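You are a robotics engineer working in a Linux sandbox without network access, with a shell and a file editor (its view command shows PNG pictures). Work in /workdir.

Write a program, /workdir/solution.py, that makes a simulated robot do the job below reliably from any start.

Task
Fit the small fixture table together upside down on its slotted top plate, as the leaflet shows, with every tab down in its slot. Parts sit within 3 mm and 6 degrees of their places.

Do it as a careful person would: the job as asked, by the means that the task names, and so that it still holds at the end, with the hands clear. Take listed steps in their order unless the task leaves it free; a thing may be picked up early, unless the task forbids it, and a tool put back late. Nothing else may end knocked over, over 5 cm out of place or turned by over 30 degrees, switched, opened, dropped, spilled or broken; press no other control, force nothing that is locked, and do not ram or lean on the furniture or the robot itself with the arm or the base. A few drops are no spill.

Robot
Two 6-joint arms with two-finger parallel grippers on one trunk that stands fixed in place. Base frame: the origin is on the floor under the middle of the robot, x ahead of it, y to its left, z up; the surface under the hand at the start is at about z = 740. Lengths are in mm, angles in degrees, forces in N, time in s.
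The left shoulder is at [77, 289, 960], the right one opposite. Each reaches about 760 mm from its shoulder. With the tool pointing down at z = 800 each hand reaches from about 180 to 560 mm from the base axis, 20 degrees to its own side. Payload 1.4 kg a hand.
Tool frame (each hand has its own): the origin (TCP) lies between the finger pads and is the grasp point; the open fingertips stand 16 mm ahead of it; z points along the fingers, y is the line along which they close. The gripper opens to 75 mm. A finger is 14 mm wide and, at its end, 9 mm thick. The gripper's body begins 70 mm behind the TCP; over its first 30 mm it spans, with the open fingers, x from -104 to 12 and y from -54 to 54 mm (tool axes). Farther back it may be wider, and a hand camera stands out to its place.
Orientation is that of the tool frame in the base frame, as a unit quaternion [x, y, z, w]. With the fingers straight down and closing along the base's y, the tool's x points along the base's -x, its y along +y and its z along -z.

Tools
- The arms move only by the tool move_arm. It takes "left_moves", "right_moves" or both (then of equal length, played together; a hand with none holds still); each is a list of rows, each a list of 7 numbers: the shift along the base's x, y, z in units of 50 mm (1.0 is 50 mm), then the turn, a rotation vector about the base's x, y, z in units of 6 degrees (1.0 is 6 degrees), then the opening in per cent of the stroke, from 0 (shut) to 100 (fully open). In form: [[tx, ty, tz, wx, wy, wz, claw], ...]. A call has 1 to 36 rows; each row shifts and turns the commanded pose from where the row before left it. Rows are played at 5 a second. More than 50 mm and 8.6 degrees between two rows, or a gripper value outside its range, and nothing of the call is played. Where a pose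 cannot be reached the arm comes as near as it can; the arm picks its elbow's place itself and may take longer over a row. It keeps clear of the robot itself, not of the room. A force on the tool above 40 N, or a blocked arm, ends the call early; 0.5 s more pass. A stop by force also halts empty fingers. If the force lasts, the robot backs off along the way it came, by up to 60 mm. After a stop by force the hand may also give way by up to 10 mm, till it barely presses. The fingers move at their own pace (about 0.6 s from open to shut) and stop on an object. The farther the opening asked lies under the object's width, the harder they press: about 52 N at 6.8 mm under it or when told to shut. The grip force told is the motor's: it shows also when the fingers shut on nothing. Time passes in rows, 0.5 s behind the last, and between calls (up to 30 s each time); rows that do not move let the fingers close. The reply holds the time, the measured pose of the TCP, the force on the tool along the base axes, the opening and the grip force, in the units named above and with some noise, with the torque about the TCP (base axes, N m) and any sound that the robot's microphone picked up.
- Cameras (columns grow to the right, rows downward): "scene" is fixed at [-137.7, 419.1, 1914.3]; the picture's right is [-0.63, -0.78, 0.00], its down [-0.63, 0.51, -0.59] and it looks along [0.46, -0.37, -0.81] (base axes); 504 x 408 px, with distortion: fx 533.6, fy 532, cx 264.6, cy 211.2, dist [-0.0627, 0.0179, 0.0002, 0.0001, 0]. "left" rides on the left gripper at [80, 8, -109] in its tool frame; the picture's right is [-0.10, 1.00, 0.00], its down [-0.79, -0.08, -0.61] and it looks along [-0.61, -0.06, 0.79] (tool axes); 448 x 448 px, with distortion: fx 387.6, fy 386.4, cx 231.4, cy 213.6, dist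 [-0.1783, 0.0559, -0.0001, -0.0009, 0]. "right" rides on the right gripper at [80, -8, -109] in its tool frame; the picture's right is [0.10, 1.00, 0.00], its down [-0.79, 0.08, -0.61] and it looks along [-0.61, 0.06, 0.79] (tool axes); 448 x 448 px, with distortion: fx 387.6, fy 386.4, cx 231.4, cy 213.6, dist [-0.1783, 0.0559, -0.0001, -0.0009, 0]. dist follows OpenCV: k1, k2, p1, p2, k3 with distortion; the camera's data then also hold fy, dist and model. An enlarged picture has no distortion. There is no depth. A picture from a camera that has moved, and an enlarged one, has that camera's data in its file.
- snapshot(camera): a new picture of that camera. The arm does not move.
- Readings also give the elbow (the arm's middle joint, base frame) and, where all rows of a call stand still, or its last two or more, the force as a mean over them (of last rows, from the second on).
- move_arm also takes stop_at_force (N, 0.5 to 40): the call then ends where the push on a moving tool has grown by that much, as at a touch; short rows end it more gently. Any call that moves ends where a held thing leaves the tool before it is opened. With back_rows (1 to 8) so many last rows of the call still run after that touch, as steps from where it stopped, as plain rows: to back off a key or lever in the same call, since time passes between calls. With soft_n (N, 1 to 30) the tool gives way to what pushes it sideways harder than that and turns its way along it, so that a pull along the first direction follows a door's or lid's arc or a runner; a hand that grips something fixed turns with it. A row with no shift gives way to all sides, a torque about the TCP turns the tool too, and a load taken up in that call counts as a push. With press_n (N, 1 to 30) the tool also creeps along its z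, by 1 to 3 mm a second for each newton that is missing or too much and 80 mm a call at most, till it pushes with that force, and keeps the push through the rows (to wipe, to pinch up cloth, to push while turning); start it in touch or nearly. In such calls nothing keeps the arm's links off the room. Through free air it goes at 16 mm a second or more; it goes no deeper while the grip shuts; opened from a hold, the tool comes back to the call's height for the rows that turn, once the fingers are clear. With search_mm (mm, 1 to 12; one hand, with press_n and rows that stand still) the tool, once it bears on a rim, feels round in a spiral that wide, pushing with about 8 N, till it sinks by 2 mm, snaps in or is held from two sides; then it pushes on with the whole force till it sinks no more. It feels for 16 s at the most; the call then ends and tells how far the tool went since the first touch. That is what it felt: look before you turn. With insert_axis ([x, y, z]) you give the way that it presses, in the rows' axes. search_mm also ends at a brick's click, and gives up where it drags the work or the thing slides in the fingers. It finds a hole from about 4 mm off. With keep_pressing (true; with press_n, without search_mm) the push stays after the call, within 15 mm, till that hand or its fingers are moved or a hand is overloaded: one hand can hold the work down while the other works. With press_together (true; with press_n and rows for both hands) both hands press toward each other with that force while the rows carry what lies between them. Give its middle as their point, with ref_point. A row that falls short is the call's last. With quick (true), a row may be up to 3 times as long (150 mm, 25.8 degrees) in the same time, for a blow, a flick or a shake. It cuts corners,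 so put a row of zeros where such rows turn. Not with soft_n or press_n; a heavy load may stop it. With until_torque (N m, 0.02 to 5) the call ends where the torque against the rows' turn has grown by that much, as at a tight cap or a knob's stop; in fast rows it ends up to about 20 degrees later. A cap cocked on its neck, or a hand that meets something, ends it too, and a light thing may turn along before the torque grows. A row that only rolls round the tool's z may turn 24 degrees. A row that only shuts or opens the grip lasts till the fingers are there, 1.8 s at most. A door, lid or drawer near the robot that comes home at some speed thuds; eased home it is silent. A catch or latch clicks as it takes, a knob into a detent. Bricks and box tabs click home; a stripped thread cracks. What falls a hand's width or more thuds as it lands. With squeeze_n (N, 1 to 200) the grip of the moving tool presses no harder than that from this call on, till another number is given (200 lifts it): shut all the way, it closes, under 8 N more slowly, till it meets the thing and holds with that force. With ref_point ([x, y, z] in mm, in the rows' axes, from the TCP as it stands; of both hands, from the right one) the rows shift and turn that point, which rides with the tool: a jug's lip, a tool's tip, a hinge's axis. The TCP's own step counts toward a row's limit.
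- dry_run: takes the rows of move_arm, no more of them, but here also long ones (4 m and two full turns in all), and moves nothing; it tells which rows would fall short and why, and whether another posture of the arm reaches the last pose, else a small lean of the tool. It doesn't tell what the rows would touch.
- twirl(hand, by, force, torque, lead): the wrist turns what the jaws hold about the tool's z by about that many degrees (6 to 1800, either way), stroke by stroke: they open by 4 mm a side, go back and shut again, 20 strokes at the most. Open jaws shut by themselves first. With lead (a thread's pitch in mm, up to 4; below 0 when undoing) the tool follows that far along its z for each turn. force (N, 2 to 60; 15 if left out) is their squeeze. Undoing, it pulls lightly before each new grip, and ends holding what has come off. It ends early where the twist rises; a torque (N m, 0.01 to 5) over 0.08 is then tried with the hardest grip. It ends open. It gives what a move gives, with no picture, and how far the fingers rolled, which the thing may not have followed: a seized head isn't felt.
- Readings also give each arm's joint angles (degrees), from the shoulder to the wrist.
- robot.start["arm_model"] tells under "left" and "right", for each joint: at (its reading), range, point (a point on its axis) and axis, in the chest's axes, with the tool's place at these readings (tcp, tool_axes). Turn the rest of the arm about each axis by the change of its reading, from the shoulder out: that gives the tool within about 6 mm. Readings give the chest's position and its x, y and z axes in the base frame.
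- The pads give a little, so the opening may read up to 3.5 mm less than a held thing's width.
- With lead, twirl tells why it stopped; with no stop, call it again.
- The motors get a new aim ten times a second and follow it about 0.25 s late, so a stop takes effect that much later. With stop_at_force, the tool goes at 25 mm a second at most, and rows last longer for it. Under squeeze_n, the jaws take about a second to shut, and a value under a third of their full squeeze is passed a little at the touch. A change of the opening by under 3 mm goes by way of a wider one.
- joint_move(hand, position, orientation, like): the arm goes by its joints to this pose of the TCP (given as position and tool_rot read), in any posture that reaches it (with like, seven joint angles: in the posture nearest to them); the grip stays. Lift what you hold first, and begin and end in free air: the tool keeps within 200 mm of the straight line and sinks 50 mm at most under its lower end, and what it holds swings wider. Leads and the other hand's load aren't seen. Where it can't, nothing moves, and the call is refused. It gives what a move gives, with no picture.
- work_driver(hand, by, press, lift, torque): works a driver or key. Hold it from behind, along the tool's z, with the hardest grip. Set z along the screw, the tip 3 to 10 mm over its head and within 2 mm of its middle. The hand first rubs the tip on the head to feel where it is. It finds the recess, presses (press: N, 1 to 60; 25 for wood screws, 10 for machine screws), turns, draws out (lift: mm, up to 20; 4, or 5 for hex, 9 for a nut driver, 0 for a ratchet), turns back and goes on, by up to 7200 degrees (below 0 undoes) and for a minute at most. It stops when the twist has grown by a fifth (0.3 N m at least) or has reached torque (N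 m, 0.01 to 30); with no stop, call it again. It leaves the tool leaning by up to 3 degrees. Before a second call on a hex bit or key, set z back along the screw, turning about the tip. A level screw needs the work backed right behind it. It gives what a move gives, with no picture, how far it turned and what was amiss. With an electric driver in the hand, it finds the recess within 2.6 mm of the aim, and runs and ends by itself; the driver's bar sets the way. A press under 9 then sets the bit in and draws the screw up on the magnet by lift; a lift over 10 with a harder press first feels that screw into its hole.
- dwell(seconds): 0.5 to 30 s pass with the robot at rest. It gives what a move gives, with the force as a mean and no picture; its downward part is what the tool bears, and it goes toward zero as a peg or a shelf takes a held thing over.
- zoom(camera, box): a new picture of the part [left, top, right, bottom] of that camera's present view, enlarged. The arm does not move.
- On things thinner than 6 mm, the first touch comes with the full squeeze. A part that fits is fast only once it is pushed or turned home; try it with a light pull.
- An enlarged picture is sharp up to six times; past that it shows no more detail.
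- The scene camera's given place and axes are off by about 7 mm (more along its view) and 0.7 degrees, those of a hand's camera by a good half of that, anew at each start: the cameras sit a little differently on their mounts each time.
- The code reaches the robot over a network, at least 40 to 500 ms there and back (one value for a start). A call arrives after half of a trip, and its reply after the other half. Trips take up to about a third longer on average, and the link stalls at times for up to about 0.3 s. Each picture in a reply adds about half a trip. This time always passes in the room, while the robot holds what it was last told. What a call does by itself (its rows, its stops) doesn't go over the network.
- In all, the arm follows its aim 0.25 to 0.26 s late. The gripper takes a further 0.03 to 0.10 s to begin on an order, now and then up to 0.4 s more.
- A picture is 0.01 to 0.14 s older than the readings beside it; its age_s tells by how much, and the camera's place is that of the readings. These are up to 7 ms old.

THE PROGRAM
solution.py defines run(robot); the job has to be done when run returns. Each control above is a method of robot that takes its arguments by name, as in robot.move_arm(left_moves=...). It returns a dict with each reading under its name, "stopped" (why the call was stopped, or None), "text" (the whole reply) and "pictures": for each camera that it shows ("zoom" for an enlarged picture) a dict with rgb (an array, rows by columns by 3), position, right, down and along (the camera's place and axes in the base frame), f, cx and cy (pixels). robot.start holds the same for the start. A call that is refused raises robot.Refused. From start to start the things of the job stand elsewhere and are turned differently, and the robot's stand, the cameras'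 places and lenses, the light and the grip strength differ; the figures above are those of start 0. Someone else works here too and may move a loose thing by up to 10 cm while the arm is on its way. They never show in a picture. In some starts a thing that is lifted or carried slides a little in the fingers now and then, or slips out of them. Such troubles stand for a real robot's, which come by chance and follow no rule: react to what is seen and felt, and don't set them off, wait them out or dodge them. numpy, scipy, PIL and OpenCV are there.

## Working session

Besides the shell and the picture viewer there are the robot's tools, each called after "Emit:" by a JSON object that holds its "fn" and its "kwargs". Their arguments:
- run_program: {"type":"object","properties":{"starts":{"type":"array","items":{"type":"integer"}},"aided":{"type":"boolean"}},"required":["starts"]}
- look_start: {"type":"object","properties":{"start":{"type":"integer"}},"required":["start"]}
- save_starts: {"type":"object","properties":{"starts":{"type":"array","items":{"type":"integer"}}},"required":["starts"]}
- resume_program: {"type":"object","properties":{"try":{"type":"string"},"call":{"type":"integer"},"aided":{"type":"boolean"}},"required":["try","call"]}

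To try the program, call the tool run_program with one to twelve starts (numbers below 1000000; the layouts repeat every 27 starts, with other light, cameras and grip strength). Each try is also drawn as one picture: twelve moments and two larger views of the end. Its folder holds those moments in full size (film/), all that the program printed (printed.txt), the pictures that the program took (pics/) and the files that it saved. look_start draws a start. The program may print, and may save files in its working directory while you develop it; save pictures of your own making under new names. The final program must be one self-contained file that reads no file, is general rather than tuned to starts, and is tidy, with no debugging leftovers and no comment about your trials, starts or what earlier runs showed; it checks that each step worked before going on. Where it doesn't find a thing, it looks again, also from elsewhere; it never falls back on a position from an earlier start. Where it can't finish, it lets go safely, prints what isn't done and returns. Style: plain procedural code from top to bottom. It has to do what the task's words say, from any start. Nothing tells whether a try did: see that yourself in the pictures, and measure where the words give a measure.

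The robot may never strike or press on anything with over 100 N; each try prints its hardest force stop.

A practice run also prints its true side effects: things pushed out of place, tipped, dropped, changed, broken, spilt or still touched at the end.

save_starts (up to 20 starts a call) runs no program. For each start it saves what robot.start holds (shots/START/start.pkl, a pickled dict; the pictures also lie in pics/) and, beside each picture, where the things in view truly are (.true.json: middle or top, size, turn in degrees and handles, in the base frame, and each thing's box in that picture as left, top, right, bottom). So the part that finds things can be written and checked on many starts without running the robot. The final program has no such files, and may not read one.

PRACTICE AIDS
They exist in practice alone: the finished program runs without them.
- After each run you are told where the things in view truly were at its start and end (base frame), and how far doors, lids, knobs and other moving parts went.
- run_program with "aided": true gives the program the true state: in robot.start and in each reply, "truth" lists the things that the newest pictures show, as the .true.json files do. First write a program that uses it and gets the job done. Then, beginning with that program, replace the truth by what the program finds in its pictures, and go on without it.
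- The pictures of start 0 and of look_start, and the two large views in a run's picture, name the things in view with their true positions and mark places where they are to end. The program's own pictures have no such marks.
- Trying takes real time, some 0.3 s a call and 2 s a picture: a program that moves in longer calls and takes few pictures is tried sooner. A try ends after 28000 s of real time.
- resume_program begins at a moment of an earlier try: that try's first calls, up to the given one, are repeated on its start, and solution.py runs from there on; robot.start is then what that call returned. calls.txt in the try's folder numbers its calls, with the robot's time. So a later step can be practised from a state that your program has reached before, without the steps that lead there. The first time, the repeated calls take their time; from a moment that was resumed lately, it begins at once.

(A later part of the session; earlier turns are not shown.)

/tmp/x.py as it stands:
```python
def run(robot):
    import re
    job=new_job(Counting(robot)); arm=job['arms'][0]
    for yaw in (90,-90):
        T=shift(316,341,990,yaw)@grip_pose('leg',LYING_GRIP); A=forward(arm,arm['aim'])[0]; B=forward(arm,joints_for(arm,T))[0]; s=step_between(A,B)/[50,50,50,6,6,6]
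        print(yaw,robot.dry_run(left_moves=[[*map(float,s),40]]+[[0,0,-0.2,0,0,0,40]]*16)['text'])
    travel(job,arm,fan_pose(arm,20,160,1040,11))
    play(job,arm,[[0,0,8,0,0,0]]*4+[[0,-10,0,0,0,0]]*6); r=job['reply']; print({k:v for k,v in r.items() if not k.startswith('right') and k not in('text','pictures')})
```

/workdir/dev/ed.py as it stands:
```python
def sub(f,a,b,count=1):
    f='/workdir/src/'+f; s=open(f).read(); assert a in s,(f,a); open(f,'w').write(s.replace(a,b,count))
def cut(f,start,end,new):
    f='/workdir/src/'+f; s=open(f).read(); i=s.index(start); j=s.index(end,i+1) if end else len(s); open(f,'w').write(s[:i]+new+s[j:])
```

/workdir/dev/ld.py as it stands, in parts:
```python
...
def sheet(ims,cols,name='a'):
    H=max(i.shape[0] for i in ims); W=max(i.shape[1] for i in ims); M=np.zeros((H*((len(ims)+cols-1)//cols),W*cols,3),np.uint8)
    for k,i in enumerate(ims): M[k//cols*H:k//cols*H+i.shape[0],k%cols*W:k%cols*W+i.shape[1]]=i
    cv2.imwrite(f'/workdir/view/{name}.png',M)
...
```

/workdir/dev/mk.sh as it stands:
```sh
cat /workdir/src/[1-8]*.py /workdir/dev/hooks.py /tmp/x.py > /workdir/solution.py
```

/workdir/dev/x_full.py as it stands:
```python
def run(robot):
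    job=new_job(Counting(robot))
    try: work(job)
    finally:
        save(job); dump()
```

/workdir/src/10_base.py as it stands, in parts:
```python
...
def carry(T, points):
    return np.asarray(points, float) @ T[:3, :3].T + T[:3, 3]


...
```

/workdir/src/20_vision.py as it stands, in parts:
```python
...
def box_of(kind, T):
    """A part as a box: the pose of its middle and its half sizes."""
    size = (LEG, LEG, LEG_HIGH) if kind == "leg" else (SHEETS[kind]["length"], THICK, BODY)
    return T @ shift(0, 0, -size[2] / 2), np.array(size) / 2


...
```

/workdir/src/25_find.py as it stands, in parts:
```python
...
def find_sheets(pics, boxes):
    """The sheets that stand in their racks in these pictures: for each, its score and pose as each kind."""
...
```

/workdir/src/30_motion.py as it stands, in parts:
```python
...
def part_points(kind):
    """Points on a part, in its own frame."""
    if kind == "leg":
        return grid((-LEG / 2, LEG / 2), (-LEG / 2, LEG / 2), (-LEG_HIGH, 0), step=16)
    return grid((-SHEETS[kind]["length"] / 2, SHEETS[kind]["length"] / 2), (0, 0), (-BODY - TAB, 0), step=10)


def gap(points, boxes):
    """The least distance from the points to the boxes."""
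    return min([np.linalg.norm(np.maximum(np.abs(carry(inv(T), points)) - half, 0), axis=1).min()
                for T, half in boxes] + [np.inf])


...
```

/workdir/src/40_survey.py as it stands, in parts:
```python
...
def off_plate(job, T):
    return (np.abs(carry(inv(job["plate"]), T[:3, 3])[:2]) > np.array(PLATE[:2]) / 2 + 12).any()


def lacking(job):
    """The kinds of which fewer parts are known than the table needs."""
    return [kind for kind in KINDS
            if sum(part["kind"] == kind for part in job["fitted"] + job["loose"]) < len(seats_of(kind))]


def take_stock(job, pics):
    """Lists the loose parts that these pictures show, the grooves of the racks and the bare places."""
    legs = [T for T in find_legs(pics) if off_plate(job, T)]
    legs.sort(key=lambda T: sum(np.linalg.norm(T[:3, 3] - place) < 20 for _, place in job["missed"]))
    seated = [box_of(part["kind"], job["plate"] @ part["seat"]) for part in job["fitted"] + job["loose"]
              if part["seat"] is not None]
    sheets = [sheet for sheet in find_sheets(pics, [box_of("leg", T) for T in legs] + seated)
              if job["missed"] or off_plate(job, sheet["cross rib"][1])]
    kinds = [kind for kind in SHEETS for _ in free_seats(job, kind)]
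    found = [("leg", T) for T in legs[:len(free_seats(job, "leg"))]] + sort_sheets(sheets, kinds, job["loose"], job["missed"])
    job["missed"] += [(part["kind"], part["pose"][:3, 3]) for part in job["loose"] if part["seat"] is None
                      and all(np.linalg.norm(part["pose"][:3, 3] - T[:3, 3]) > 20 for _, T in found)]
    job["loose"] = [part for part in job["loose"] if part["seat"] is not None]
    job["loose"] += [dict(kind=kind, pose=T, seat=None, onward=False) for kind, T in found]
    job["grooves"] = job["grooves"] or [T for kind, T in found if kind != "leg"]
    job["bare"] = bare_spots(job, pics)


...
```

```bash
cd /workdir; cat /tmp/t.py; cat dev/x_drop2.py
```

```text
__name__='x'
exec(open('/workdir/dev/ld.py').read())
for run,a,b in (('053_start5',-60,-11),('053_start1',-38,None),('044_start139',70,108),('044_start136',-38,None),('039_start113',44,82),('053_start3',32,70)):
    job,L=run_of(run); pics=[ready(job,p)[1] for p in L[a:b] if not p['held']]
    legs = [T for T in find_legs(pics) if off_plate(job, T)]
    seated = [box_of(part["kind"], job["plate"] @ part["seat"]) for part in job["fitted"] + job["loose"] if part["seat"] is not None]
    sheets = find_sheets(pics, [box_of("leg", T) for T in legs] + seated)
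    print(run,len(pics),len(job['fitted']),[T[:2,3].round() for T in legs])
    for s in sheets: print('  ',s['cross rib'][1][:2,3].round(),round(yaw_of(s['cross rib'][1])),' '.join('%.2f'%s[k][0] for k in SHEETS),'' if off_plate(job,s['cross rib'][1]) else 'ON')
class Done(Exception): pass
_next_move=next_move; DROPPED=[]
def forced(job):
    rng=np.random.default_rng(int(job['robot'].start['pictures']['scene']['rgb'].sum())%100000)
    kind=KINDSET[rng.integers(len(KINDSET))]
    parts=[p for p in job['loose'] if p['kind']==kind]; rng.shuffle(parts)
    for part in parts:
        st=stances(job,part,part['pose'],0); move=best_move(job,part,st,st)
        if move['cost']<15 and not move['blockers']: break
    arm=move['arm']; job['move']=move
    take_turn(job,arm); inspect(job,arm,part,move['source']); pick(job,arm,move); goal=part['pose']; s=rng.choice([-1,1])
    onplate=rng.random()<ONPLATE
    if onplate:
        T=face(shift(*(job['plate'][:2,3]+rng.uniform(-50,50,2)),830 if kind=='leg' else 782,rng.uniform(0,180)),part['pose'],kind)
        if slack(arm,joints_for(arm,tool_for(arm,T,(0,0,25,0,0,0))))>3: goal=T; travel(job,arm,tool_for(arm,goal,(0,0,25,0,0,0)))
    if kind=='leg':
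        a=rng.uniform(0,6.28); off=(0,0,22,42*np.cos(a),42*np.sin(a),0)
    else: off=(0,-5*s,18,12*s,0,0)
    feel(job,arm,goal,((0,0,22,0,0,0),FREE,4),(off,FREE,5),(off,FREE,2))
    say('FORCED',kind,arm['side'],goal[:2,3].round(),np.round(off),onplate)
    held,arm['held']=arm['held'],None; set_claw(job,arm,width_of(kind)*1.6+20); steer(job,arm,[(joints_for(arm,shift(0,0,50)@where(job,arm)),4)])
    set_claw(job,arm,0.0); arm['held']=held
    raise Mishap('forced drop')
def next_move(job,kind):
    if not DROPPED and kind==WHEN: DROPPED.append(1); forced(job)
    if DROPPED and STOP: raise Done
    return _next_move(job,kind)
_puf=pick_up_fallen
def pick_up_fallen(job,kind,place):
    os.makedirs('states',exist_ok=True); save(job,'states/%d'%NCALL[0]); say('---- call',NCALL[0],'FALLEN',kind,place.round(),'pics',len(LOG)); return _puf(job,kind,place)
def run(robot):
    job=new_job(Counting(robot))
    try: work(job)
    except Done:
        say('DONE',[(p['kind'],p['pose'][:2,3].round()) for p in job['loose']]); withdraw(job); print("lacking",lacking(job))
    finally:
        save(job); dump()
```

```bash
cd /workdir; cat > /tmp/e.py <<'E'
exec(open('/workdir/dev/ed.py').read())
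sub('40_survey.py','''    sheets = [sheet for sheet in find_sheets(pics, [box_of("leg", T) for T in legs] + seated)
              if job["missed"] or off_plate(job, sheet["cross rib"][1])]
''','''    sheets = [sheet for sheet in find_sheets(pics, [box_of("leg", T) for T in legs] + seated)
              if may_be_loose(job, sheet["cross rib"][1], seated)]
''')
sub('40_survey.py','''def lacking(job):''','''def may_be_loose(job, T, seated):
    """Whether a sheet at T can be a loose one: it stands off the plate, or has slipped onto a free part of it."""
    return off_plate(job, T) or bool(job["missed"]) and gap(carry(T, part_points("cross rib")), seated) > 15


def lacking(job):''')
E
python3 /tmp/e.py; sed -i "s/'' if off_plate(job,s\['cross rib'\]\[1\]) else 'ON')/'' if off_plate(job,s['cross rib'][1]) else 'ON', may_be_loose(dict(job,missed=[1]),s['cross rib'][1],seated))/" /tmp/t.py; time python3 /tmp/t.py
```

```text
053_start5 49 0 [array([559.,  68.]), array([236., -83.]), array([ 336., -446.])]
   [ 435. -181.] -4 0.37 0.43 0.43 0.43  True
   [ 438. -141.] -4 0.41 0.48 0.48 0.48  True
   [440. -99.] -4 0.20 0.62 0.38 0.41  True
   [ 434. -221.] -4 0.35 0.40 0.40 0.40  True
   [394. 429.] -4 0.55 0.46 0.64 0.46  True
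   [ 425. -258.] -3 0.25 0.47 0.36 0.60  True
   [ 434. -301.] -4 0.35 0.38 0.38 0.38  True
   [446.  51.] -26 0.43 0.48 0.52 0.49 ON True
   [464. 287.] -3 0.61 0.39 0.39 0.39  True
   [468. 333.] -4 0.59 0.36 0.36 0.36  True
053_start1 38 0 [array([330., -60.]), array([314.,  57.]), array([ 363., -172.]), array([ 270., -272.])]
   [ 488. -121.] -3 0.06 0.63 0.19 0.50  True
   [490. -84.] -3 0.05 0.67 0.21 0.46  True
   [ 489. -245.] -3 0.40 0.47 0.48 0.48  True
   [490. -44.] -3 0.19 0.57 0.33 0.41  True
   [511. 480.] -3 0.49 0.46 0.56 0.46  True
   [518. 434.] -4 0.23 0.23 0.27 0.24  True
   [ 490. -206.] -2 0.33 0.47 0.43 0.64  True
   [517. 342.] -3 0.57 0.39 0.40 0.39  True
   [428. 391.] -3 0.82 0.47 0.50 0.44  True
   [427. 348.] 1 0.17 0.26 0.14 0.24  True
044_start139 38 7 [array([290., -67.]), array([ 289., -130.]), array([ 516., -434.]), array([ 329., -458.])]
   [ 496. -295.] -1 0.39 0.45 0.46 0.48  True
   [ 495. -335.] -1 0.38 0.45 0.46 0.51  True
   [513.  92.] 89 0.46 0.38 0.57 0.39 ON False
   [439.  81.] -1 0.26 0.47 0.23 0.42 ON False
   [438.  28.] -1 0.08 0.30 0.11 0.29 ON False
   [443. 133.] -1 0.23 0.29 0.27 0.27 ON False
   [430. -28.] -1 0.13 0.29 0.14 0.29 ON False
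   [476.  93.] -91 0.58 0.41 0.59 0.40 ON False
   [426. 186.] -3 0.22 0.28 0.28 0.28 ON True
044_start136 38 13 []
   [365. 156.] 88 0.21 0.22 0.24 0.24 ON False
   [435. 114.] -3 0.21 0.25 0.23 0.25 ON False
   [443.  62.] -3 0.11 0.20 0.12 0.20 ON False
   [515. 131.] 87 0.28 0.33 0.33 0.35 ON False
   [444. 170.] -1 0.20 0.22 0.22 0.22 ON False
   [477. 142.] 88 0.38 0.37 0.36 0.37 ON False
   [448. 260.] -3 0.26 0.31 0.31 0.31 ON False
   [402. 150.] 88 0.28 0.30 0.30 0.30 ON False
039_start113 38 1 [array([560.,  67.]), array([236., -84.]), array([ 337., -448.])]
   [473. 425.] -3 0.55 0.41 0.64 0.41  True
   [ 437. -182.] -4 0.38 0.44 0.44 0.44  True
   [ 440. -142.] -4 0.34 0.55 0.47 0.47  True
   [ 442. -100.] -4 0.19 0.66 0.37 0.42  True
   [471. 378.] -3 0.39 0.45 0.45 0.45  True
   [ 435. -223.] -4 0.21 0.51 0.31 0.46  True
   [ 427. -260.] -3 0.24 0.47 0.35 0.61  True
   [ 425. -300.] -3 0.24 0.46 0.34 0.58  True
   [434.  93.] 86 0.33 0.29 0.34 0.24 ON False
053_start3 38 0 [array([ 372., -117.]), array([371., -60.]), array([292.,  42.]), array([309., 101.])]
   [ 497. -155.] 0 0.11 0.69 0.26 0.51  True
   [ 497. -114.] 0 0.21 0.68 0.39 0.45  True
   [ 503. -275.] 0 0.40 0.48 0.48 0.60  True
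   [ 497. -196.] 0 0.15 0.69 0.33 0.47  True
   [497. -74.] 0 0.09 0.68 0.28 0.46  True
   [497. 404.] 0 0.41 0.46 0.48 0.47  True
   [497. 450.] 0 0.45 0.44 0.53 0.44  True
   [610. 312.] 0 0.47 0.30 0.30 0.30  True
   [610. 358.] 1 0.42 0.30 0.30 0.28  True
real	3m9.459s
user	3m20.134s
sys	0m12.700s
```

```bash
cd /workdir; cat > /tmp/e.py <<'E'
exec(open('/workdir/dev/ed.py').read())
sub('40_survey.py','''may_be_loose(job, sheet["cross rib"][1], seated)]''','''may_be_loose(job, *sheet["cross rib"], seated)]''')
cut('40_survey.py','def may_be_loose','def lacking','''def may_be_loose(job, score, T, seated):
    """Whether a sheet seen at T can be a loose one: it stands off the plate, or plainly on a free part of it."""
    if off_plate(job, T):
        return True
    return bool(job["missed"]) and score > 0.38 and gap(carry(T, part_points("cross rib")), seated) > 15


''')
E
python3 /tmp/e.py; cp dev/x_full.py /tmp/x.py; sh dev/mk.sh; python3 -c "import ast;ast.parse(open('solution.py').read())"; cp -r src old/src_055; python3 - <<'E'
used=[*range(27),29,32,38,41,43,49,108,110,111,113,117,118,124,128,130,134,135,136,138,139,140,141,144,147,153,154,157,161]
import collections
c=collections.Counter(n%27 for n in used); print(sorted(c.items(),key=lambda x:x[1]))
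E
```

```text
[(7, 1), (8, 1), (13, 1), (15, 1), (17, 1), (21, 1), (23, 1), (24, 1), (25, 1), (1, 2), (4, 2), (6, 2), (10, 2), (11, 2), (12, 2), (14, 2), (18, 2), (19, 2), (20, 2), (0, 3), (2, 3), (3, 3), (9, 3), (16, 3), (26, 3), (5, 4), (22, 4)]
```

Emit:
{"fn": "run_program", "kwargs": {"starts": [196,197,202,204,206,210,212,213,214,190,193,195]}}

```text
start 196: the program ran to its end; ended at 1140 s after 466 calls; force stops 0; side effects: none; picture: runs/055_start196/film.png
truly, at the start (base frame, mm): long rib middle [504.0, 257.0, 767.0], turned 0.0 degrees; long rib middle [504.0, 211.0, 767.0], turned 0.0 degrees; cross rib middle [544.0, -175.0, 767.0], turned 0.0 degrees; cross rib middle [544.0, -215.0, 767.0], turned 0.0 degrees; cross rib middle [544.0, -255.0, 767.0], turned 0.0 degrees; cross rib middle [544.0, -295.0, 767.0], turned 0.0 degrees; long apron middle [504.0, 349.0, 767.0], turned 0.0 degrees; long apron middle [504.0, 303.0, 767.0], turned 0.0 degrees; short apron middle [544.0, -335.0, 767.0], turned 0.0 degrees; short apron middle [544.0, -375.0, 767.0], turned 0.0 degrees; square leg middle [612.0, -55.0, 785.0], turned -148.0 degrees; square leg middle [400.0, -402.0, 785.0], turned 91.0 degrees; square leg middle [412.0, -296.0, 785.0], turned -82.0 degrees; square leg middle [383.0, -237.0, 785.0], turned 76.0 degrees; slotted top plate middle [489.0, 10.0, 743.0], turned -90.0 degrees; drive roll middle [409.0, -625.0, 746.0], turned -90.0 degrees
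truly, at the end (base frame, mm): long rib middle [528.0, 10.0, 761.0], turned -90.0 degrees; long rib middle [450.0, 10.0, 761.0], turned -90.0 degrees; cross rib middle [489.0, 89.0, 761.0], turned 0.0 degrees; cross rib middle [489.0, 36.0, 761.0], turned 0.0 degrees; cross rib middle [489.0, -16.0, 761.0], turned 0.0 degrees; cross rib middle [489.0, -68.0, 761.0], turned 0.0 degrees; long apron middle [565.0, 10.0, 761.0], turned -90.0 degrees; long apron middle [413.0, 10.0, 761.0], turned -90.0 degrees; short apron middle [489.0, -106.0, 761.0], turned 0.0 degrees; short apron middle [489.0, 126.0, 761.0], turned 0.0 degrees; square leg middle [547.0, 107.0, 791.0], turned -90.0 degrees; square leg middle [431.0, -88.0, 791.0], turned 90.0 degrees; square leg middle [547.0, -88.0, 791.0], turned -90.0 degrees; square leg middle [432.0, 108.0, 791.0], turned 90.0 degrees; drive roll middle [409.0, -625.0, 746.0], turned -90.0 degrees; drive roll middle [409.0, -705.0, 746.0], turned -90.0 degrees
855 s: the right arm was stopped: stopped in row 12 (right hand): the held thing left the tool; the commanded pose is now the measured one
The table is put together.

start 197: the program ran to its end; ended at 1058 s after 472 calls; force stops 0; side effects: none; picture: runs/055_start197/film.png
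truly, at the start (base frame, mm): long rib middle [454.0, 407.0, 767.0], turned 0.0 degrees; long rib middle [454.0, 361.0, 767.0], turned 0.0 degrees; cross rib middle [494.0, -25.0, 767.0], turned 0.0 degrees; cross rib middle [494.0, -65.0, 767.0], turned 0.0 degrees; cross rib middle [494.0, -105.0, 767.0], turned 0.0 degrees; cross rib middle [494.0, -145.0, 767.0], turned 0.0 degrees; long apron middle [454.0, 499.0, 767.0], turned 0.0 degrees; long apron middle [454.0, 453.0, 767.0], turned 0.0 degrees; short apron middle [494.0, -185.0, 767.0], turned 0.0 degrees; short apron middle [494.0, -225.0, 767.0], turned 0.0 degrees; square leg middle [364.0, -245.0, 785.0], turned -39.0 degrees; square leg middle [455.0, -329.0, 785.0], turned 15.0 degrees; square leg middle [361.0, -96.0, 785.0], turned 85.0 degrees; square leg middle [288.0, 52.0, 785.0], turned 33.0 degrees; drive roll middle [359.0, -475.0, 746.0], turned -90.0 degrees; drive roll middle [359.0, -555.0, 746.0], turned -90.0 degrees
truly, at the end (base frame, mm): long rib middle [478.0, 160.0, 761.0], turned -90.0 degrees; long rib middle [400.0, 160.0, 761.0], turned -90.0 degrees; cross rib middle [439.0, 239.0, 761.0], turned 0.0 degrees; cross rib middle [439.0, 186.0, 761.0], turned 0.0 degrees; cross rib middle [439.0, 82.0, 761.0], turned 0.0 degrees; cross rib middle [439.0, 134.0, 761.0], turned 0.0 degrees; long apron middle [515.0, 160.0, 761.0], turned -90.0 degrees; long apron middle [363.0, 160.0, 761.0], turned -90.0 degrees; short apron middle [439.0, 44.0, 761.0], turned 0.0 degrees; short apron middle [439.0, 276.0, 761.0], turned 0.0 degrees; square leg middle [496.0, 63.0, 791.0], turned -90.0 degrees; square leg middle [381.0, 62.0, 791.0], turned 90.0 degrees; square leg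 middle [496.0, 257.0, 791.0], turned -180.0 degrees; square leg middle [381.0, 257.0, 791.0], turned 91.0 degrees; drive roll middle [359.0, -475.0, 746.0], turned -90.0 degrees; drive roll middle [359.0, -555.0, 746.0], turned -90.0 degrees
173 s: the left arm was stopped: stopped in row 9 (left hand): the held thing left the tool; the commanded pose is now the measured one
The table is put together.

start 202: the program ran to its end; ended at 1184 s after 508 calls; force stops 0; side effects: none; picture: runs/055_start202/film.png
truly, at the start (base frame, mm): long rib middle [454.0, 407.0, 767.0], turned 0.0 degrees; long rib middle [454.0, 361.0, 767.0], turned 0.0 degrees; cross rib middle [494.0, -25.0, 767.0], turned 0.0 degrees; cross rib middle [494.0, -65.0, 767.0], turned 0.0 degrees; cross rib middle [494.0, -105.0, 767.0], turned 0.0 degrees; cross rib middle [494.0, -145.0, 767.0], turned 0.0 degrees; long apron middle [454.0, 499.0, 767.0], turned 0.0 degrees; long apron middle [454.0, 453.0, 767.0], turned 0.0 degrees; short apron middle [494.0, -185.0, 767.0], turned 0.0 degrees; short apron middle [494.0, -225.0, 767.0], turned 0.0 degrees; square leg middle [347.0, -67.0, 785.0], turned -82.0 degrees; square leg middle [370.0, -186.0, 785.0], turned -151.0 degrees; square leg middle [366.0, -5.0, 785.0], turned -179.0 degrees; square leg middle [277.0, 107.0, 785.0], turned 83.0 degrees; drive roll middle [359.0, -475.0, 746.0], turned -90.0 degrees; slotted top plate middle [439.0, 160.0, 743.0], turned -90.0 degrees
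truly, at the end (base frame, mm): long rib middle [400.0, 160.0, 761.0], turned -90.0 degrees; long rib middle [478.0, 160.0, 761.0], turned -90.0 degrees; cross rib middle [439.0, 239.0, 761.0], turned 0.0 degrees; cross rib middle [439.0, 186.0, 761.0], turned 0.0 degrees; cross rib middle [439.0, 134.0, 761.0], turned 0.0 degrees; cross rib middle [439.0, 82.0, 761.0], turned 0.0 degrees; long apron middle [515.0, 160.0, 761.0], turned -90.0 degrees; long apron middle [363.0, 160.0, 761.0], turned -90.0 degrees; short apron middle [439.0, 276.0, 761.0], turned 0.0 degrees; short apron middle [439.0, 44.0, 761.0], turned 0.0 degrees; square leg middle [382.0, 257.0, 791.0], turned 0.0 degrees; square leg middle [382.0, 63.0, 791.0], turned -90.0 degrees; square leg middle [496.0, 257.0, 791.0], turned 180.0 degrees; square leg middle [497.0, 62.0, 791.0], turned 90.0 degrees; drive roll middle [359.0, -475.0, 746.0], turned -90.0 degrees; drive roll middle [359.0, -555.0, 746.0], turned -90.0 degrees
The table is put together.

start 204: the program ran to its end; ended at 962 s after 428 calls; force stops 0; side effects: none; picture: runs/055_start204/film.png
truly, at the start (base frame, mm): long rib middle [454.0, 357.0, 767.0], turned 0.0 degrees; long rib middle [454.0, 311.0, 767.0], turned 0.0 degrees; cross rib middle [494.0, -75.0, 767.0], turned 0.0 degrees; cross rib middle [494.0, -115.0, 767.0], turned 0.0 degrees; cross rib middle [494.0, -155.0, 767.0], turned 0.0 degrees; cross rib middle [494.0, -195.0, 767.0], turned 0.0 degrees; long apron middle [454.0, 449.0, 767.0], turned 0.0 degrees; long apron middle [454.0, 403.0, 767.0], turned 0.0 degrees; short apron middle [494.0, -235.0, 767.0], turned 0.0 degrees; short apron middle [494.0,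 -275.0, 767.0], turned 0.0 degrees; square leg middle [286.0, 0.0, 785.0], turned -50.0 degrees; square leg middle [269.0, -80.0, 785.0], turned 76.0 degrees; square leg middle [372.0, -206.0, 785.0], turned -108.0 degrees; square leg middle [284.0, -242.0, 785.0], turned -157.0 degrees; slotted top plate middle [439.0, 110.0, 743.0], turned -90.0 degrees; drive roll middle [359.0, -525.0, 746.0], turned -90.0 degrees
truly, at the end (base frame, mm): long rib middle [400.0, 110.0, 761.0], turned -90.0 degrees; long rib middle [478.0, 110.0, 761.0], turned -90.0 degrees; cross rib middle [439.0, 188.0, 761.0], turned 0.0 degrees; cross rib middle [439.0, 136.0, 761.0], turned 0.0 degrees; cross rib middle [439.0, 84.0, 761.0], turned 0.0 degrees; cross rib middle [439.0, 31.0, 761.0], turned 0.0 degrees; long apron middle [363.0, 110.0, 761.0], turned -90.0 degrees; long apron middle [515.0, 110.0, 761.0], turned -90.0 degrees; short apron middle [439.0, 226.0, 761.0], turned 0.0 degrees; short apron middle [439.0, -6.0, 761.0], turned 0.0 degrees; square leg middle [381.0, 207.0, 791.0], turned 0.0 degrees; square leg middle [497.0, 207.0, 791.0], turned 180.0 degrees; square leg middle [496.0, 12.0, 791.0], turned -90.0 degrees; square leg middle [382.0, 12.0, 791.0], turned -90.0 degrees; drive roll middle [359.0, -525.0, 746.0], turned -90.0 degrees; drive roll middle [359.0, -605.0, 746.0], turned -90.0 degrees
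The table is put together.

start 206: the program ran to its end; ended at 1001 s after 464 calls; force stops 0; side effects: none; picture: runs/055_start206/film.png
truly, at the start (base frame, mm): long rib middle [454.0, 307.0, 767.0], turned 0.0 degrees; long rib middle [454.0, 261.0, 767.0], turned 0.0 degrees; cross rib middle [494.0, -125.0, 767.0], turned 0.0 degrees; cross rib middle [494.0, -165.0, 767.0], turned 0.0 degrees; cross rib middle [494.0, -205.0, 767.0], turned 0.0 degrees; cross rib middle [494.0, -245.0, 767.0], turned 0.0 degrees; long apron middle [454.0, 399.0, 767.0], turned 0.0 degrees; long apron middle [454.0, 353.0, 767.0], turned 0.0 degrees; short apron middle [494.0, -285.0, 767.0], turned 0.0 degrees; short apron middle [494.0, -325.0, 767.0], turned 0.0 degrees; square leg middle [367.0, -307.0, 785.0], turned 99.0 degrees; square leg middle [431.0, -421.0, 785.0], turned -41.0 degrees; square leg middle [374.0, -185.0, 785.0], turned 97.0 degrees; square leg middle [358.0, -391.0, 785.0], turned 97.0 degrees; drive roll middle [359.0, -575.0, 746.0], turned -90.0 degrees; pressure arm middle [446.0, -600.0, 754.0], turned -86.0 degrees
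truly, at the end (base frame, mm): long rib middle [401.0, 60.0, 761.0], turned -90.0 degrees; long rib middle [478.0, 60.0, 761.0], turned -90.0 degrees; cross rib middle [439.0, 86.0, 761.0], turned 0.0 degrees; cross rib middle [439.0, 34.0, 761.0], turned 0.0 degrees; cross rib middle [439.0, -19.0, 761.0], turned 0.0 degrees; cross rib middle [439.0, 139.0, 761.0], turned 0.0 degrees; long apron middle [515.0, 60.0, 761.0], turned -90.0 degrees; long apron middle [363.0, 60.0, 761.0], turned -90.0 degrees; short apron middle [439.0, -56.0, 761.0], turned 0.0 degrees; short apron middle [439.0, 176.0, 761.0], turned 0.0 degrees; square leg middle [382.0, 158.0, 791.0], turned 180.0 degrees; square leg middle [496.0, -38.0, 791.0], turned 0.0 degrees; square leg middle [496.0, 157.0, 791.0], turned 180.0 degrees; square leg middle [382.0, -38.0, 791.0], turned 90.0 degrees; drive roll middle [359.0, -575.0, 746.0], turned -90.0 degrees; drive roll middle [359.0, -655.0, 746.0], turned -90.0 degrees
633 s: the left arm was stopped: stopped in row 9 (left hand): the held thing left the tool; the commanded pose is now the measured one
658 s: the left arm was stopped: stopped in row 9 (left hand): the held thing left the tool; the commanded pose is now the measured one
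The table is put together.

start 210: the program ran to its end; ended at 912 s after 420 calls; force stops 0; side effects: none; picture: runs/055_start210/film.png
truly, at the start (base frame, mm): long rib middle [454.0, 257.0, 767.0], turned 0.0 degrees; long rib middle [454.0, 211.0, 767.0], turned 0.0 degrees; cross rib middle [494.0, -175.0, 767.0], turned 0.0 degrees; cross rib middle [494.0, -215.0, 767.0], turned 0.0 degrees; cross rib middle [494.0, -255.0, 767.0], turned 0.0 degrees; cross rib middle [494.0, -295.0, 767.0], turned 0.0 degrees; long apron middle [454.0, 349.0, 767.0], turned 0.0 degrees; long apron middle [454.0, 303.0, 767.0], turned 0.0 degrees; short apron middle [494.0, -335.0, 767.0], turned 0.0 degrees; short apron middle [494.0, -375.0, 767.0], turned 0.0 degrees; square leg middle [572.0, -34.0, 785.0], turned -35.0 degrees; square leg middle [335.0, -260.0, 785.0], turned -54.0 degrees; square leg middle [314.0, -180.0, 785.0], turned -27.0 degrees; square leg middle [531.0, -428.0, 785.0], turned -77.0 degrees; slotted top plate middle [439.0, 10.0, 743.0], turned -90.0 degrees; drive roll middle [359.0, -625.0, 746.0], turned -90.0 degrees
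truly, at the end (base frame, mm): long rib middle [478.0, 10.0, 761.0], turned -90.0 degrees; long rib middle [400.0, 10.0, 761.0], turned -90.0 degrees; cross rib middle [439.0, -68.0, 761.0], turned 0.0 degrees; cross rib middle [439.0, 89.0, 761.0], turned 0.0 degrees; cross rib middle [439.0, -16.0, 761.0], turned 0.0 degrees; cross rib middle [439.0, 36.0, 761.0], turned 0.0 degrees; long apron middle [515.0, 10.0, 761.0], turned -90.0 degrees; long apron middle [363.0, 10.0, 761.0], turned -90.0 degrees; short apron middle [439.0, -106.0, 761.0], turned 0.0 degrees; short apron middle [439.0, 126.0, 761.0], turned 0.0 degrees; square leg middle [497.0, 107.0, 791.0], turned 0.0 degrees; square leg middle [382.0, 108.0, 791.0], turned 0.0 degrees; square leg middle [496.0, -88.0, 791.0], turned -90.0 degrees; drive roll middle [359.0, -625.0, 746.0], turned -90.0 degrees; drive roll middle [359.0, -705.0, 746.0], turned -90.0 degrees; pressure arm middle [446.0, -650.0, 754.0], turned -86.0 degrees
The table is put together.

start 212: the program ran to its end; ended at 858 s after 408 calls; force stops 0; side effects: none; picture: runs/055_start212/film.png
truly, at the start (base frame, mm): long rib middle [504.0, 257.0, 767.0], turned 0.0 degrees; long rib middle [504.0, 211.0, 767.0], turned 0.0 degrees; cross rib middle [544.0, -175.0, 767.0], turned 0.0 degrees; cross rib middle [544.0, -215.0, 767.0], turned 0.0 degrees; cross rib middle [544.0, -255.0, 767.0], turned 0.0 degrees; cross rib middle [544.0, -295.0, 767.0], turned 0.0 degrees; long apron middle [504.0, 349.0, 767.0], turned 0.0 degrees; long apron middle [504.0, 303.0, 767.0], turned 0.0 degrees; short apron middle [544.0, -335.0, 767.0], turned 0.0 degrees; short apron middle [544.0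, -375.0, 767.0], turned 0.0 degrees; square leg middle [343.0, -113.0, 785.0], turned -91.0 degrees; square leg middle [395.0, -298.0, 785.0], turned 53.0 degrees; square leg middle [352.0, -200.0, 785.0], turned -138.0 degrees; square leg middle [327.0, -335.0, 785.0], turned 56.0 degrees; drive roll middle [409.0, -625.0, 746.0], turned -90.0 degrees; drive roll middle [409.0, -705.0, 746.0], turned -90.0 degrees
truly, at the end (base frame, mm): long rib middle [528.0, 10.0, 761.0], turned -90.0 degrees; long rib middle [450.0, 10.0, 761.0], turned -90.0 degrees; cross rib middle [489.0, 89.0, 761.0], turned 0.0 degrees; cross rib middle [489.0, 36.0, 761.0], turned 0.0 degrees; cross rib middle [489.0, -16.0, 761.0], turned 0.0 degrees; cross rib middle [489.0, -69.0, 761.0], turned 0.0 degrees; long apron middle [413.0, 10.0, 761.0], turned -90.0 degrees; long apron middle [565.0, 10.0, 761.0], turned -90.0 degrees; short apron middle [489.0, -106.0, 761.0], turned 0.0 degrees; short apron middle [489.0, 126.0, 761.0], turned 0.0 degrees; square leg middle [432.0, 107.0, 791.0], turned 0.0 degrees; square leg middle [431.0, -88.0, 791.0], turned 90.0 degrees; square leg middle [546.0, 107.0, 791.0], turned -90.0 degrees; square leg middle [547.0, -87.0, 791.0], turned 0.0 degrees; drive roll middle [409.0, -625.0, 746.0], turned -90.0 degrees; drive roll middle [409.0, -705.0, 746.0], turned -90.0 degrees
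The table is put together.

start 213: the program ran to its end; ended at 841 s after 420 calls; force stops 0; side effects: none; picture: runs/055_start213/film.png
truly, at the start (base frame, mm): long rib middle [454.0, 257.0, 767.0], turned 0.0 degrees; long rib middle [454.0, 211.0, 767.0], turned 0.0 degrees; cross rib middle [494.0, -175.0, 767.0], turned 0.0 degrees; cross rib middle [494.0, -215.0, 767.0], turned 0.0 degrees; cross rib middle [494.0, -255.0, 767.0], turned 0.0 degrees; cross rib middle [494.0, -295.0, 767.0], turned 0.0 degrees; long apron middle [454.0, 349.0, 767.0], turned 0.0 degrees; long apron middle [454.0, 303.0, 767.0], turned 0.0 degrees; short apron middle [494.0, -335.0, 767.0], turned 0.0 degrees; short apron middle [494.0, -375.0, 767.0], turned 0.0 degrees; square leg middle [318.0, -164.0, 785.0], turned -112.0 degrees; square leg middle [285.0, -432.0, 785.0], turned 28.0 degrees; square leg middle [340.0, -317.0, 785.0], turned -161.0 degrees; square leg middle [390.0, -477.0, 785.0], turned -42.0 degrees; slotted top plate middle [439.0, 10.0, 743.0], turned -90.0 degrees; drive roll middle [359.0, -625.0, 746.0], turned -90.0 degrees
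truly, at the end (base frame, mm): long rib middle [478.0, 10.0, 761.0], turned -90.0 degrees; long rib middle [401.0, 10.0, 761.0], turned -90.0 degrees; cross rib middle [439.0, 36.0, 761.0], turned 0.0 degrees; cross rib middle [439.0, -16.0, 761.0], turned 0.0 degrees; cross rib middle [439.0, 89.0, 761.0], turned 0.0 degrees; cross rib middle [439.0, -69.0, 761.0], turned 0.0 degrees; long apron middle [515.0, 10.0, 761.0], turned -90.0 degrees; long apron middle [363.0, 10.0, 761.0], turned -90.0 degrees; short apron middle [439.0, -106.0, 761.0], turned 0.0 degrees; short apron middle [439.0, 126.0, 761.0], turned 0.0 degrees; square leg middle [497.0, 107.0, 791.0], turned -90.0 degrees; square leg middle [496.0, -88.0, 791.0], turned 90.0 degrees; square leg middle [381.0, -88.0, 791.0], turned 180.0 degrees; square leg middle [382.0, 108.0, 791.0], turned 90.0 degrees; drive roll middle [359.0, -625.0, 746.0], turned -90.0 degrees; drive roll middle [359.0, -705.0, 746.0], turned -90.0 degrees
The table is put together.

start 214: the program ran to its end; ended at 2032 s after 918 calls; force stops 0; side effects: none; picture: runs/055_start214/film.png
truly, at the start (base frame, mm): long rib middle [404.0, 307.0, 767.0], turned 0.0 degrees; long rib middle [404.0, 261.0, 767.0], turned 0.0 degrees; cross rib middle [444.0, -125.0, 767.0], turned 0.0 degrees; cross rib middle [444.0, -165.0, 767.0], turned 0.0 degrees; cross rib middle [444.0, -205.0, 767.0], turned 0.0 degrees; cross rib middle [444.0, -245.0, 767.0], turned 0.0 degrees; long apron middle [404.0, 399.0, 767.0], turned 0.0 degrees; long apron middle [404.0, 353.0, 767.0], turned 0.0 degrees; short apron middle [444.0, -285.0, 767.0], turned 0.0 degrees; short apron middle [444.0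, -325.0, 767.0], turned 0.0 degrees; square leg middle [256.0, -338.0, 785.0], turned 35.0 degrees; square leg middle [224.0, 45.0, 785.0], turned -15.0 degrees; square leg middle [323.0, -115.0, 785.0], turned 132.0 degrees; square leg middle [231.0, -251.0, 785.0], turned -97.0 degrees; slotted top plate middle [389.0, 60.0, 743.0], turned -90.0 degrees; drive roll middle [309.0, -575.0, 746.0], turned -90.0 degrees
truly, at the end (base frame, mm): long rib middle [428.0, 60.0, 761.0], turned -90.0 degrees; long rib middle [350.0, 60.0, 761.0], turned -90.0 degrees; cross rib middle [389.0, 86.0, 761.0], turned 0.0 degrees; cross rib middle [389.0, 34.0, 761.0], turned 0.0 degrees; cross rib middle [389.0, 139.0, 761.0], turned 0.0 degrees; cross rib middle [389.0, -18.0, 761.0], turned 0.0 degrees; long apron middle [465.0, 60.0, 761.0], turned -90.0 degrees; long apron middle [313.0, 60.0, 761.0], turned -90.0 degrees; short apron middle [389.0, 176.0, 761.0], turned 0.0 degrees; short apron middle [389.0, -56.0, 761.0], turned 0.0 degrees; square leg middle [446.0, -37.0, 791.0], turned 90.0 degrees; square leg middle [331.0, 157.0, 791.0], turned 0.0 degrees; square leg middle [447.0, 157.0, 791.0], turned -180.0 degrees; square leg middle [231.0, -251.0, 785.0], turned -97.0 degrees; drive roll middle [309.0, -575.0, 746.0], turned -90.0 degrees; pressure arm middle [396.0, -600.0, 754.0], turned -86.0 degrees
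641 s: the left arm was stopped: stopped in row 8 (left hand): the held thing left the tool; the commanded pose is now the measured one
984 s: no leg is to be seen
1128 s: no leg is to be seen
1302 s: no leg is to be seen
1474 s: no leg is to be seen
1644 s: no leg is to be seen
1818 s: no leg is to be seen
1992 s: no leg is to be seen
Not fitted: leg

start 190: the program ran to its end; ended at 1029 s after 475 calls; force stops 0; side effects: none; picture: runs/055_start190/film.png
truly, at the start (base frame, mm): long rib middle [454.0, 407.0, 767.0], turned 0.0 degrees; long rib middle [454.0, 361.0, 767.0], turned 0.0 degrees; cross rib middle [494.0, -25.0, 767.0], turned 0.0 degrees; cross rib middle [494.0, -65.0, 767.0], turned 0.0 degrees; cross rib middle [494.0, -105.0, 767.0], turned 0.0 degrees; cross rib middle [494.0, -145.0, 767.0], turned 0.0 degrees; long apron middle [454.0, 499.0, 767.0], turned 0.0 degrees; long apron middle [454.0, 453.0, 767.0], turned 0.0 degrees; short apron middle [494.0, -185.0, 767.0], turned 0.0 degrees; short apron middle [494.0, -225.0, 767.0], turned 0.0 degrees; square leg middle [313.0, 68.0, 785.0], turned -120.0 degrees; square leg middle [371.0, -157.0, 785.0], turned 38.0 degrees; square leg middle [333.0, -47.0, 785.0], turned 112.0 degrees; square leg middle [283.0, -262.0, 785.0], turned -108.0 degrees; drive roll middle [359.0, -475.0, 746.0], turned -90.0 degrees; drive roll middle [359.0, -555.0, 746.0], turned -90.0 degrees
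truly, at the end (base frame, mm): long rib middle [478.0, 160.0, 761.0], turned -90.0 degrees; long rib middle [400.0, 160.0, 761.0], turned -90.0 degrees; cross rib middle [439.0, 186.0, 761.0], turned 0.0 degrees; cross rib middle [439.0, 238.0, 761.0], turned 0.0 degrees; cross rib middle [439.0, 134.0, 761.0], turned 0.0 degrees; cross rib middle [439.0, 81.0, 761.0], turned 0.0 degrees; long apron middle [363.0, 160.0, 761.0], turned -90.0 degrees; long apron middle [515.0, 160.0, 761.0], turned -90.0 degrees; short apron middle [439.0, 276.0, 761.0], turned 0.0 degrees; short apron middle [439.0, 44.0, 761.0], turned 0.0 degrees; square leg middle [496.0, 257.0, 791.0], turned -90.0 degrees; square leg middle [496.0, 62.0, 791.0], turned 0.0 degrees; square leg middle [381.0, 257.0, 791.0], turned -180.0 degrees; square leg middle [381.0, 62.0, 791.0], turned 0.0 degrees; drive roll middle [359.0, -475.0, 746.0], turned -90.0 degrees; drive roll middle [359.0, -555.0, 746.0], turned -90.0 degrees
The table is put together.

start 193: the program ran to its end; ended at 867 s after 432 calls; force stops 0; side effects: none; picture: runs/055_start193/film.png
truly, at the start (base frame, mm): long rib middle [454.0, 307.0, 767.0], turned 0.0 degrees; long rib middle [454.0, 261.0, 767.0], turned 0.0 degrees; cross rib middle [494.0, -125.0, 767.0], turned 0.0 degrees; cross rib middle [494.0, -165.0, 767.0], turned 0.0 degrees; cross rib middle [494.0, -205.0, 767.0], turned 0.0 degrees; cross rib middle [494.0, -245.0, 767.0], turned 0.0 degrees; long apron middle [454.0, 399.0, 767.0], turned 0.0 degrees; long apron middle [454.0, 353.0, 767.0], turned 0.0 degrees; short apron middle [494.0, -285.0, 767.0], turned 0.0 degrees; short apron middle [494.0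, -325.0, 767.0], turned 0.0 degrees; square leg middle [336.0, -451.0, 785.0], turned 77.0 degrees; square leg middle [523.0, -424.0, 785.0], turned -1.0 degrees; square leg middle [292.0, -62.0, 785.0], turned 145.0 degrees; drive roll middle [359.0, -575.0, 746.0], turned -90.0 degrees; slotted top plate middle [439.0, 60.0, 743.0], turned -90.0 degrees; drive roll middle [359.0, -655.0, 746.0], turned -90.0 degrees
truly, at the end (base frame, mm): long rib middle [400.0, 60.0, 761.0], turned -90.0 degrees; long rib middle [478.0, 60.0, 761.0], turned -90.0 degrees; cross rib middle [439.0, 86.0, 761.0], turned 0.0 degrees; cross rib middle [439.0, 34.0, 761.0], turned 0.0 degrees; cross rib middle [439.0, -18.0, 761.0], turned 0.0 degrees; cross rib middle [439.0, 139.0, 761.0], turned 0.0 degrees; long apron middle [515.0, 60.0, 761.0], turned -90.0 degrees; long apron middle [363.0, 60.0, 761.0], turned -90.0 degrees; short apron middle [439.0, -56.0, 761.0], turned 0.0 degrees; short apron middle [439.0, 176.0, 761.0], turned 0.0 degrees; square leg middle [382.0, -38.0, 791.0], turned 90.0 degrees; square leg middle [496.0, -37.0, 791.0], turned 0.0 degrees; square leg middle [382.0, 157.0, 791.0], turned -180.0 degrees; square leg middle [497.0, 157.0, 791.0], turned -90.0 degrees; drive roll middle [359.0, -575.0, 746.0], turned -90.0 degrees; drive roll middle [359.0, -655.0, 746.0], turned -90.0 degrees
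The table is put together.

start 195: the program ran to its end; ended at 912 s after 426 calls; force stops 0; side effects: none; picture: runs/055_start195/film.png
truly, at the start (base frame, mm): long rib middle [454.0, 357.0, 767.0], turned 0.0 degrees; long rib middle [454.0, 311.0, 767.0], turned 0.0 degrees; cross rib middle [494.0, -75.0, 767.0], turned 0.0 degrees; cross rib middle [494.0, -115.0, 767.0], turned 0.0 degrees; cross rib middle [494.0, -155.0, 767.0], turned 0.0 degrees; cross rib middle [494.0, -195.0, 767.0], turned 0.0 degrees; long apron middle [454.0, 449.0, 767.0], turned 0.0 degrees; long apron middle [454.0, 403.0, 767.0], turned 0.0 degrees; short apron middle [494.0, -235.0, 767.0], turned 0.0 degrees; short apron middle [494.0, -275.0, 767.0], turned 0.0 degrees; square leg middle [603.0, 67.0, 785.0], turned 166.0 degrees; square leg middle [390.0, -341.0, 785.0], turned 38.0 degrees; square leg middle [283.0, -17.0, 785.0], turned -58.0 degrees; square leg middle [305.0, -330.0, 785.0], turned -169.0 degrees; drive roll middle [359.0, -525.0, 746.0], turned -90.0 degrees; pressure arm middle [446.0, -550.0, 754.0], turned -86.0 degrees
truly, at the end (base frame, mm): long rib middle [478.0, 110.0, 761.0], turned -90.0 degrees; long rib middle [400.0, 110.0, 761.0], turned -90.0 degrees; cross rib middle [439.0, 189.0, 761.0], turned 0.0 degrees; cross rib middle [439.0, 136.0, 761.0], turned 0.0 degrees; cross rib middle [439.0, 32.0, 761.0], turned 0.0 degrees; cross rib middle [439.0, 84.0, 761.0], turned 0.0 degrees; long apron middle [363.0, 110.0, 761.0], turned -90.0 degrees; long apron middle [515.0, 110.0, 761.0], turned -90.0 degrees; short apron middle [439.0, 226.0, 761.0], turned 0.0 degrees; short apron middle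 [439.0, -6.0, 761.0], turned 0.0 degrees; square leg middle [496.0, 207.0, 791.0], turned -180.0 degrees; square leg middle [381.0, 12.0, 791.0], turned 90.0 degrees; square leg middle [381.0, 207.0, 791.0], turned 0.0 degrees; square leg middle [497.0, 13.0, 791.0], turned -179.0 degrees; drive roll middle [359.0, -525.0, 746.0], turned -90.0 degrees; drive roll middle [359.0, -605.0, 746.0], turned -90.0 degrees
The table is put together.
```

```bash
cd /workdir; grep -c . runs/055*/log.txt | head -12; grep -h "SHORT\|LAG" runs/055*/log.txt | cut -c1-170 | head -40; grep "MOVE\|MISHAP\|CHECK" runs/055_start214/log.txt | cut -c1-150; tail -8 runs/055_start210/log.txt
```

```text
runs/055_start190/log.txt:358
runs/055_start193/log.txt:333
runs/055_start195/log.txt:327
runs/055_start196/log.txt:349
runs/055_start197/log.txt:360
runs/055_start202/log.txt:393
runs/055_start204/log.txt:333
runs/055_start206/log.txt:360
runs/055_start210/log.txt:319
runs/055_start212/log.txt:315
runs/055_start213/log.txt:332
runs/055_start214/log.txt:290
 225.9 MOVE  long rib left (20, 0.0) [397.  311.6] [423.3  64.2] seat 
 309.5 MOVE  long rib left (20, 0.0) [397.6 265.4] [346.7  64. ] seat 
 369.1 MOVE  cross rib right (12, 0.0) [ 441. -122.] [385.1  90.5] seat 
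 419.2 MOVE  cross rib right (28, 0.0) [ 441.2 -201.2] [383.2 143.3] seat 
 469.5 MOVE  cross rib right (12, 0.0) [ 440.9 -162. ] [384.   37.9] seat 
 519.9 MOVE  cross rib right (20, 0.0) [ 442.2 -240.3] [384.7 -14.2] seat 
 565.1 MOVE  long apron left (20, 0.0) [398.9 405.4] [460.3  64.9] seat 
 622.4 MOVE  long apron left (20, 0.0) [398.7 356.9] [309.2  63.8] seat 
 641.1 MISHAP  the left arm was stopped: stopped in row 8 (left hand): the held thing left the tool; the commanded pose is now the measured one
 648.5 MOVE  long apron left (20, 0.0) [395.1 358.6] [309.2  63.8] seat 
 706.1 MOVE  short apron right (42, 0.0) [ 443.2 -279.9] [383.9 180.5] seat 
 775.3 MOVE  short apron right (5, 0.0) [ 442.5 -321.5] [386.  -53.4] seat 
 828.3 MOVE  leg right (20, 0.0) [ 254.6 -335.5] [442.8 -32.6] seat 
 876.6 MOVE  leg left (20, 0.0) [ 319.4 -112. ] [442.5 160.3] seat 
 934.6 MOVE  leg left (20, 0.0) [219.   48.1] [326.9 160.8] seat 
 983.6 MISHAP  no leg is to be seen
1128.1 MISHAP  no leg is to be seen
1301.7 MISHAP  no leg is to be seen
1474.0 MISHAP  no leg is to be seen
1644.5 MISHAP  no leg is to be seen
1818.3 MISHAP  no leg is to be seen
1991.5 MISHAP  no leg is to be seen
 906.0 seat #106 0.99 76 [ 0.  -0.   0.5  0.  -0.6 -0. ]
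 906.0 seat #106 0.96 24 [-0.1  0.   0.2 -0.  -0.1  0. ]
 906.0 seat #106 0.97 37 [ 0.  -0.1 -0.6  0.  -0.6  0. ]
 906.0 seat #106 0.99 95 [-0.4  0.4 -0.2 -0.   0.  -0. ]
 906.0 seat #106 1.00 96 [-0.2  0.4 -1.   0.   0.  -0.1]
 906.0 seat #106 1.00 38 [ 0.  -0.  -0.8 -0.  -0.  -0. ]
 906.0 seat #106 0.84 51 [-0.8  0.1  0.6  0.  -0.   0. ]
 906.0 CHECK  0
```

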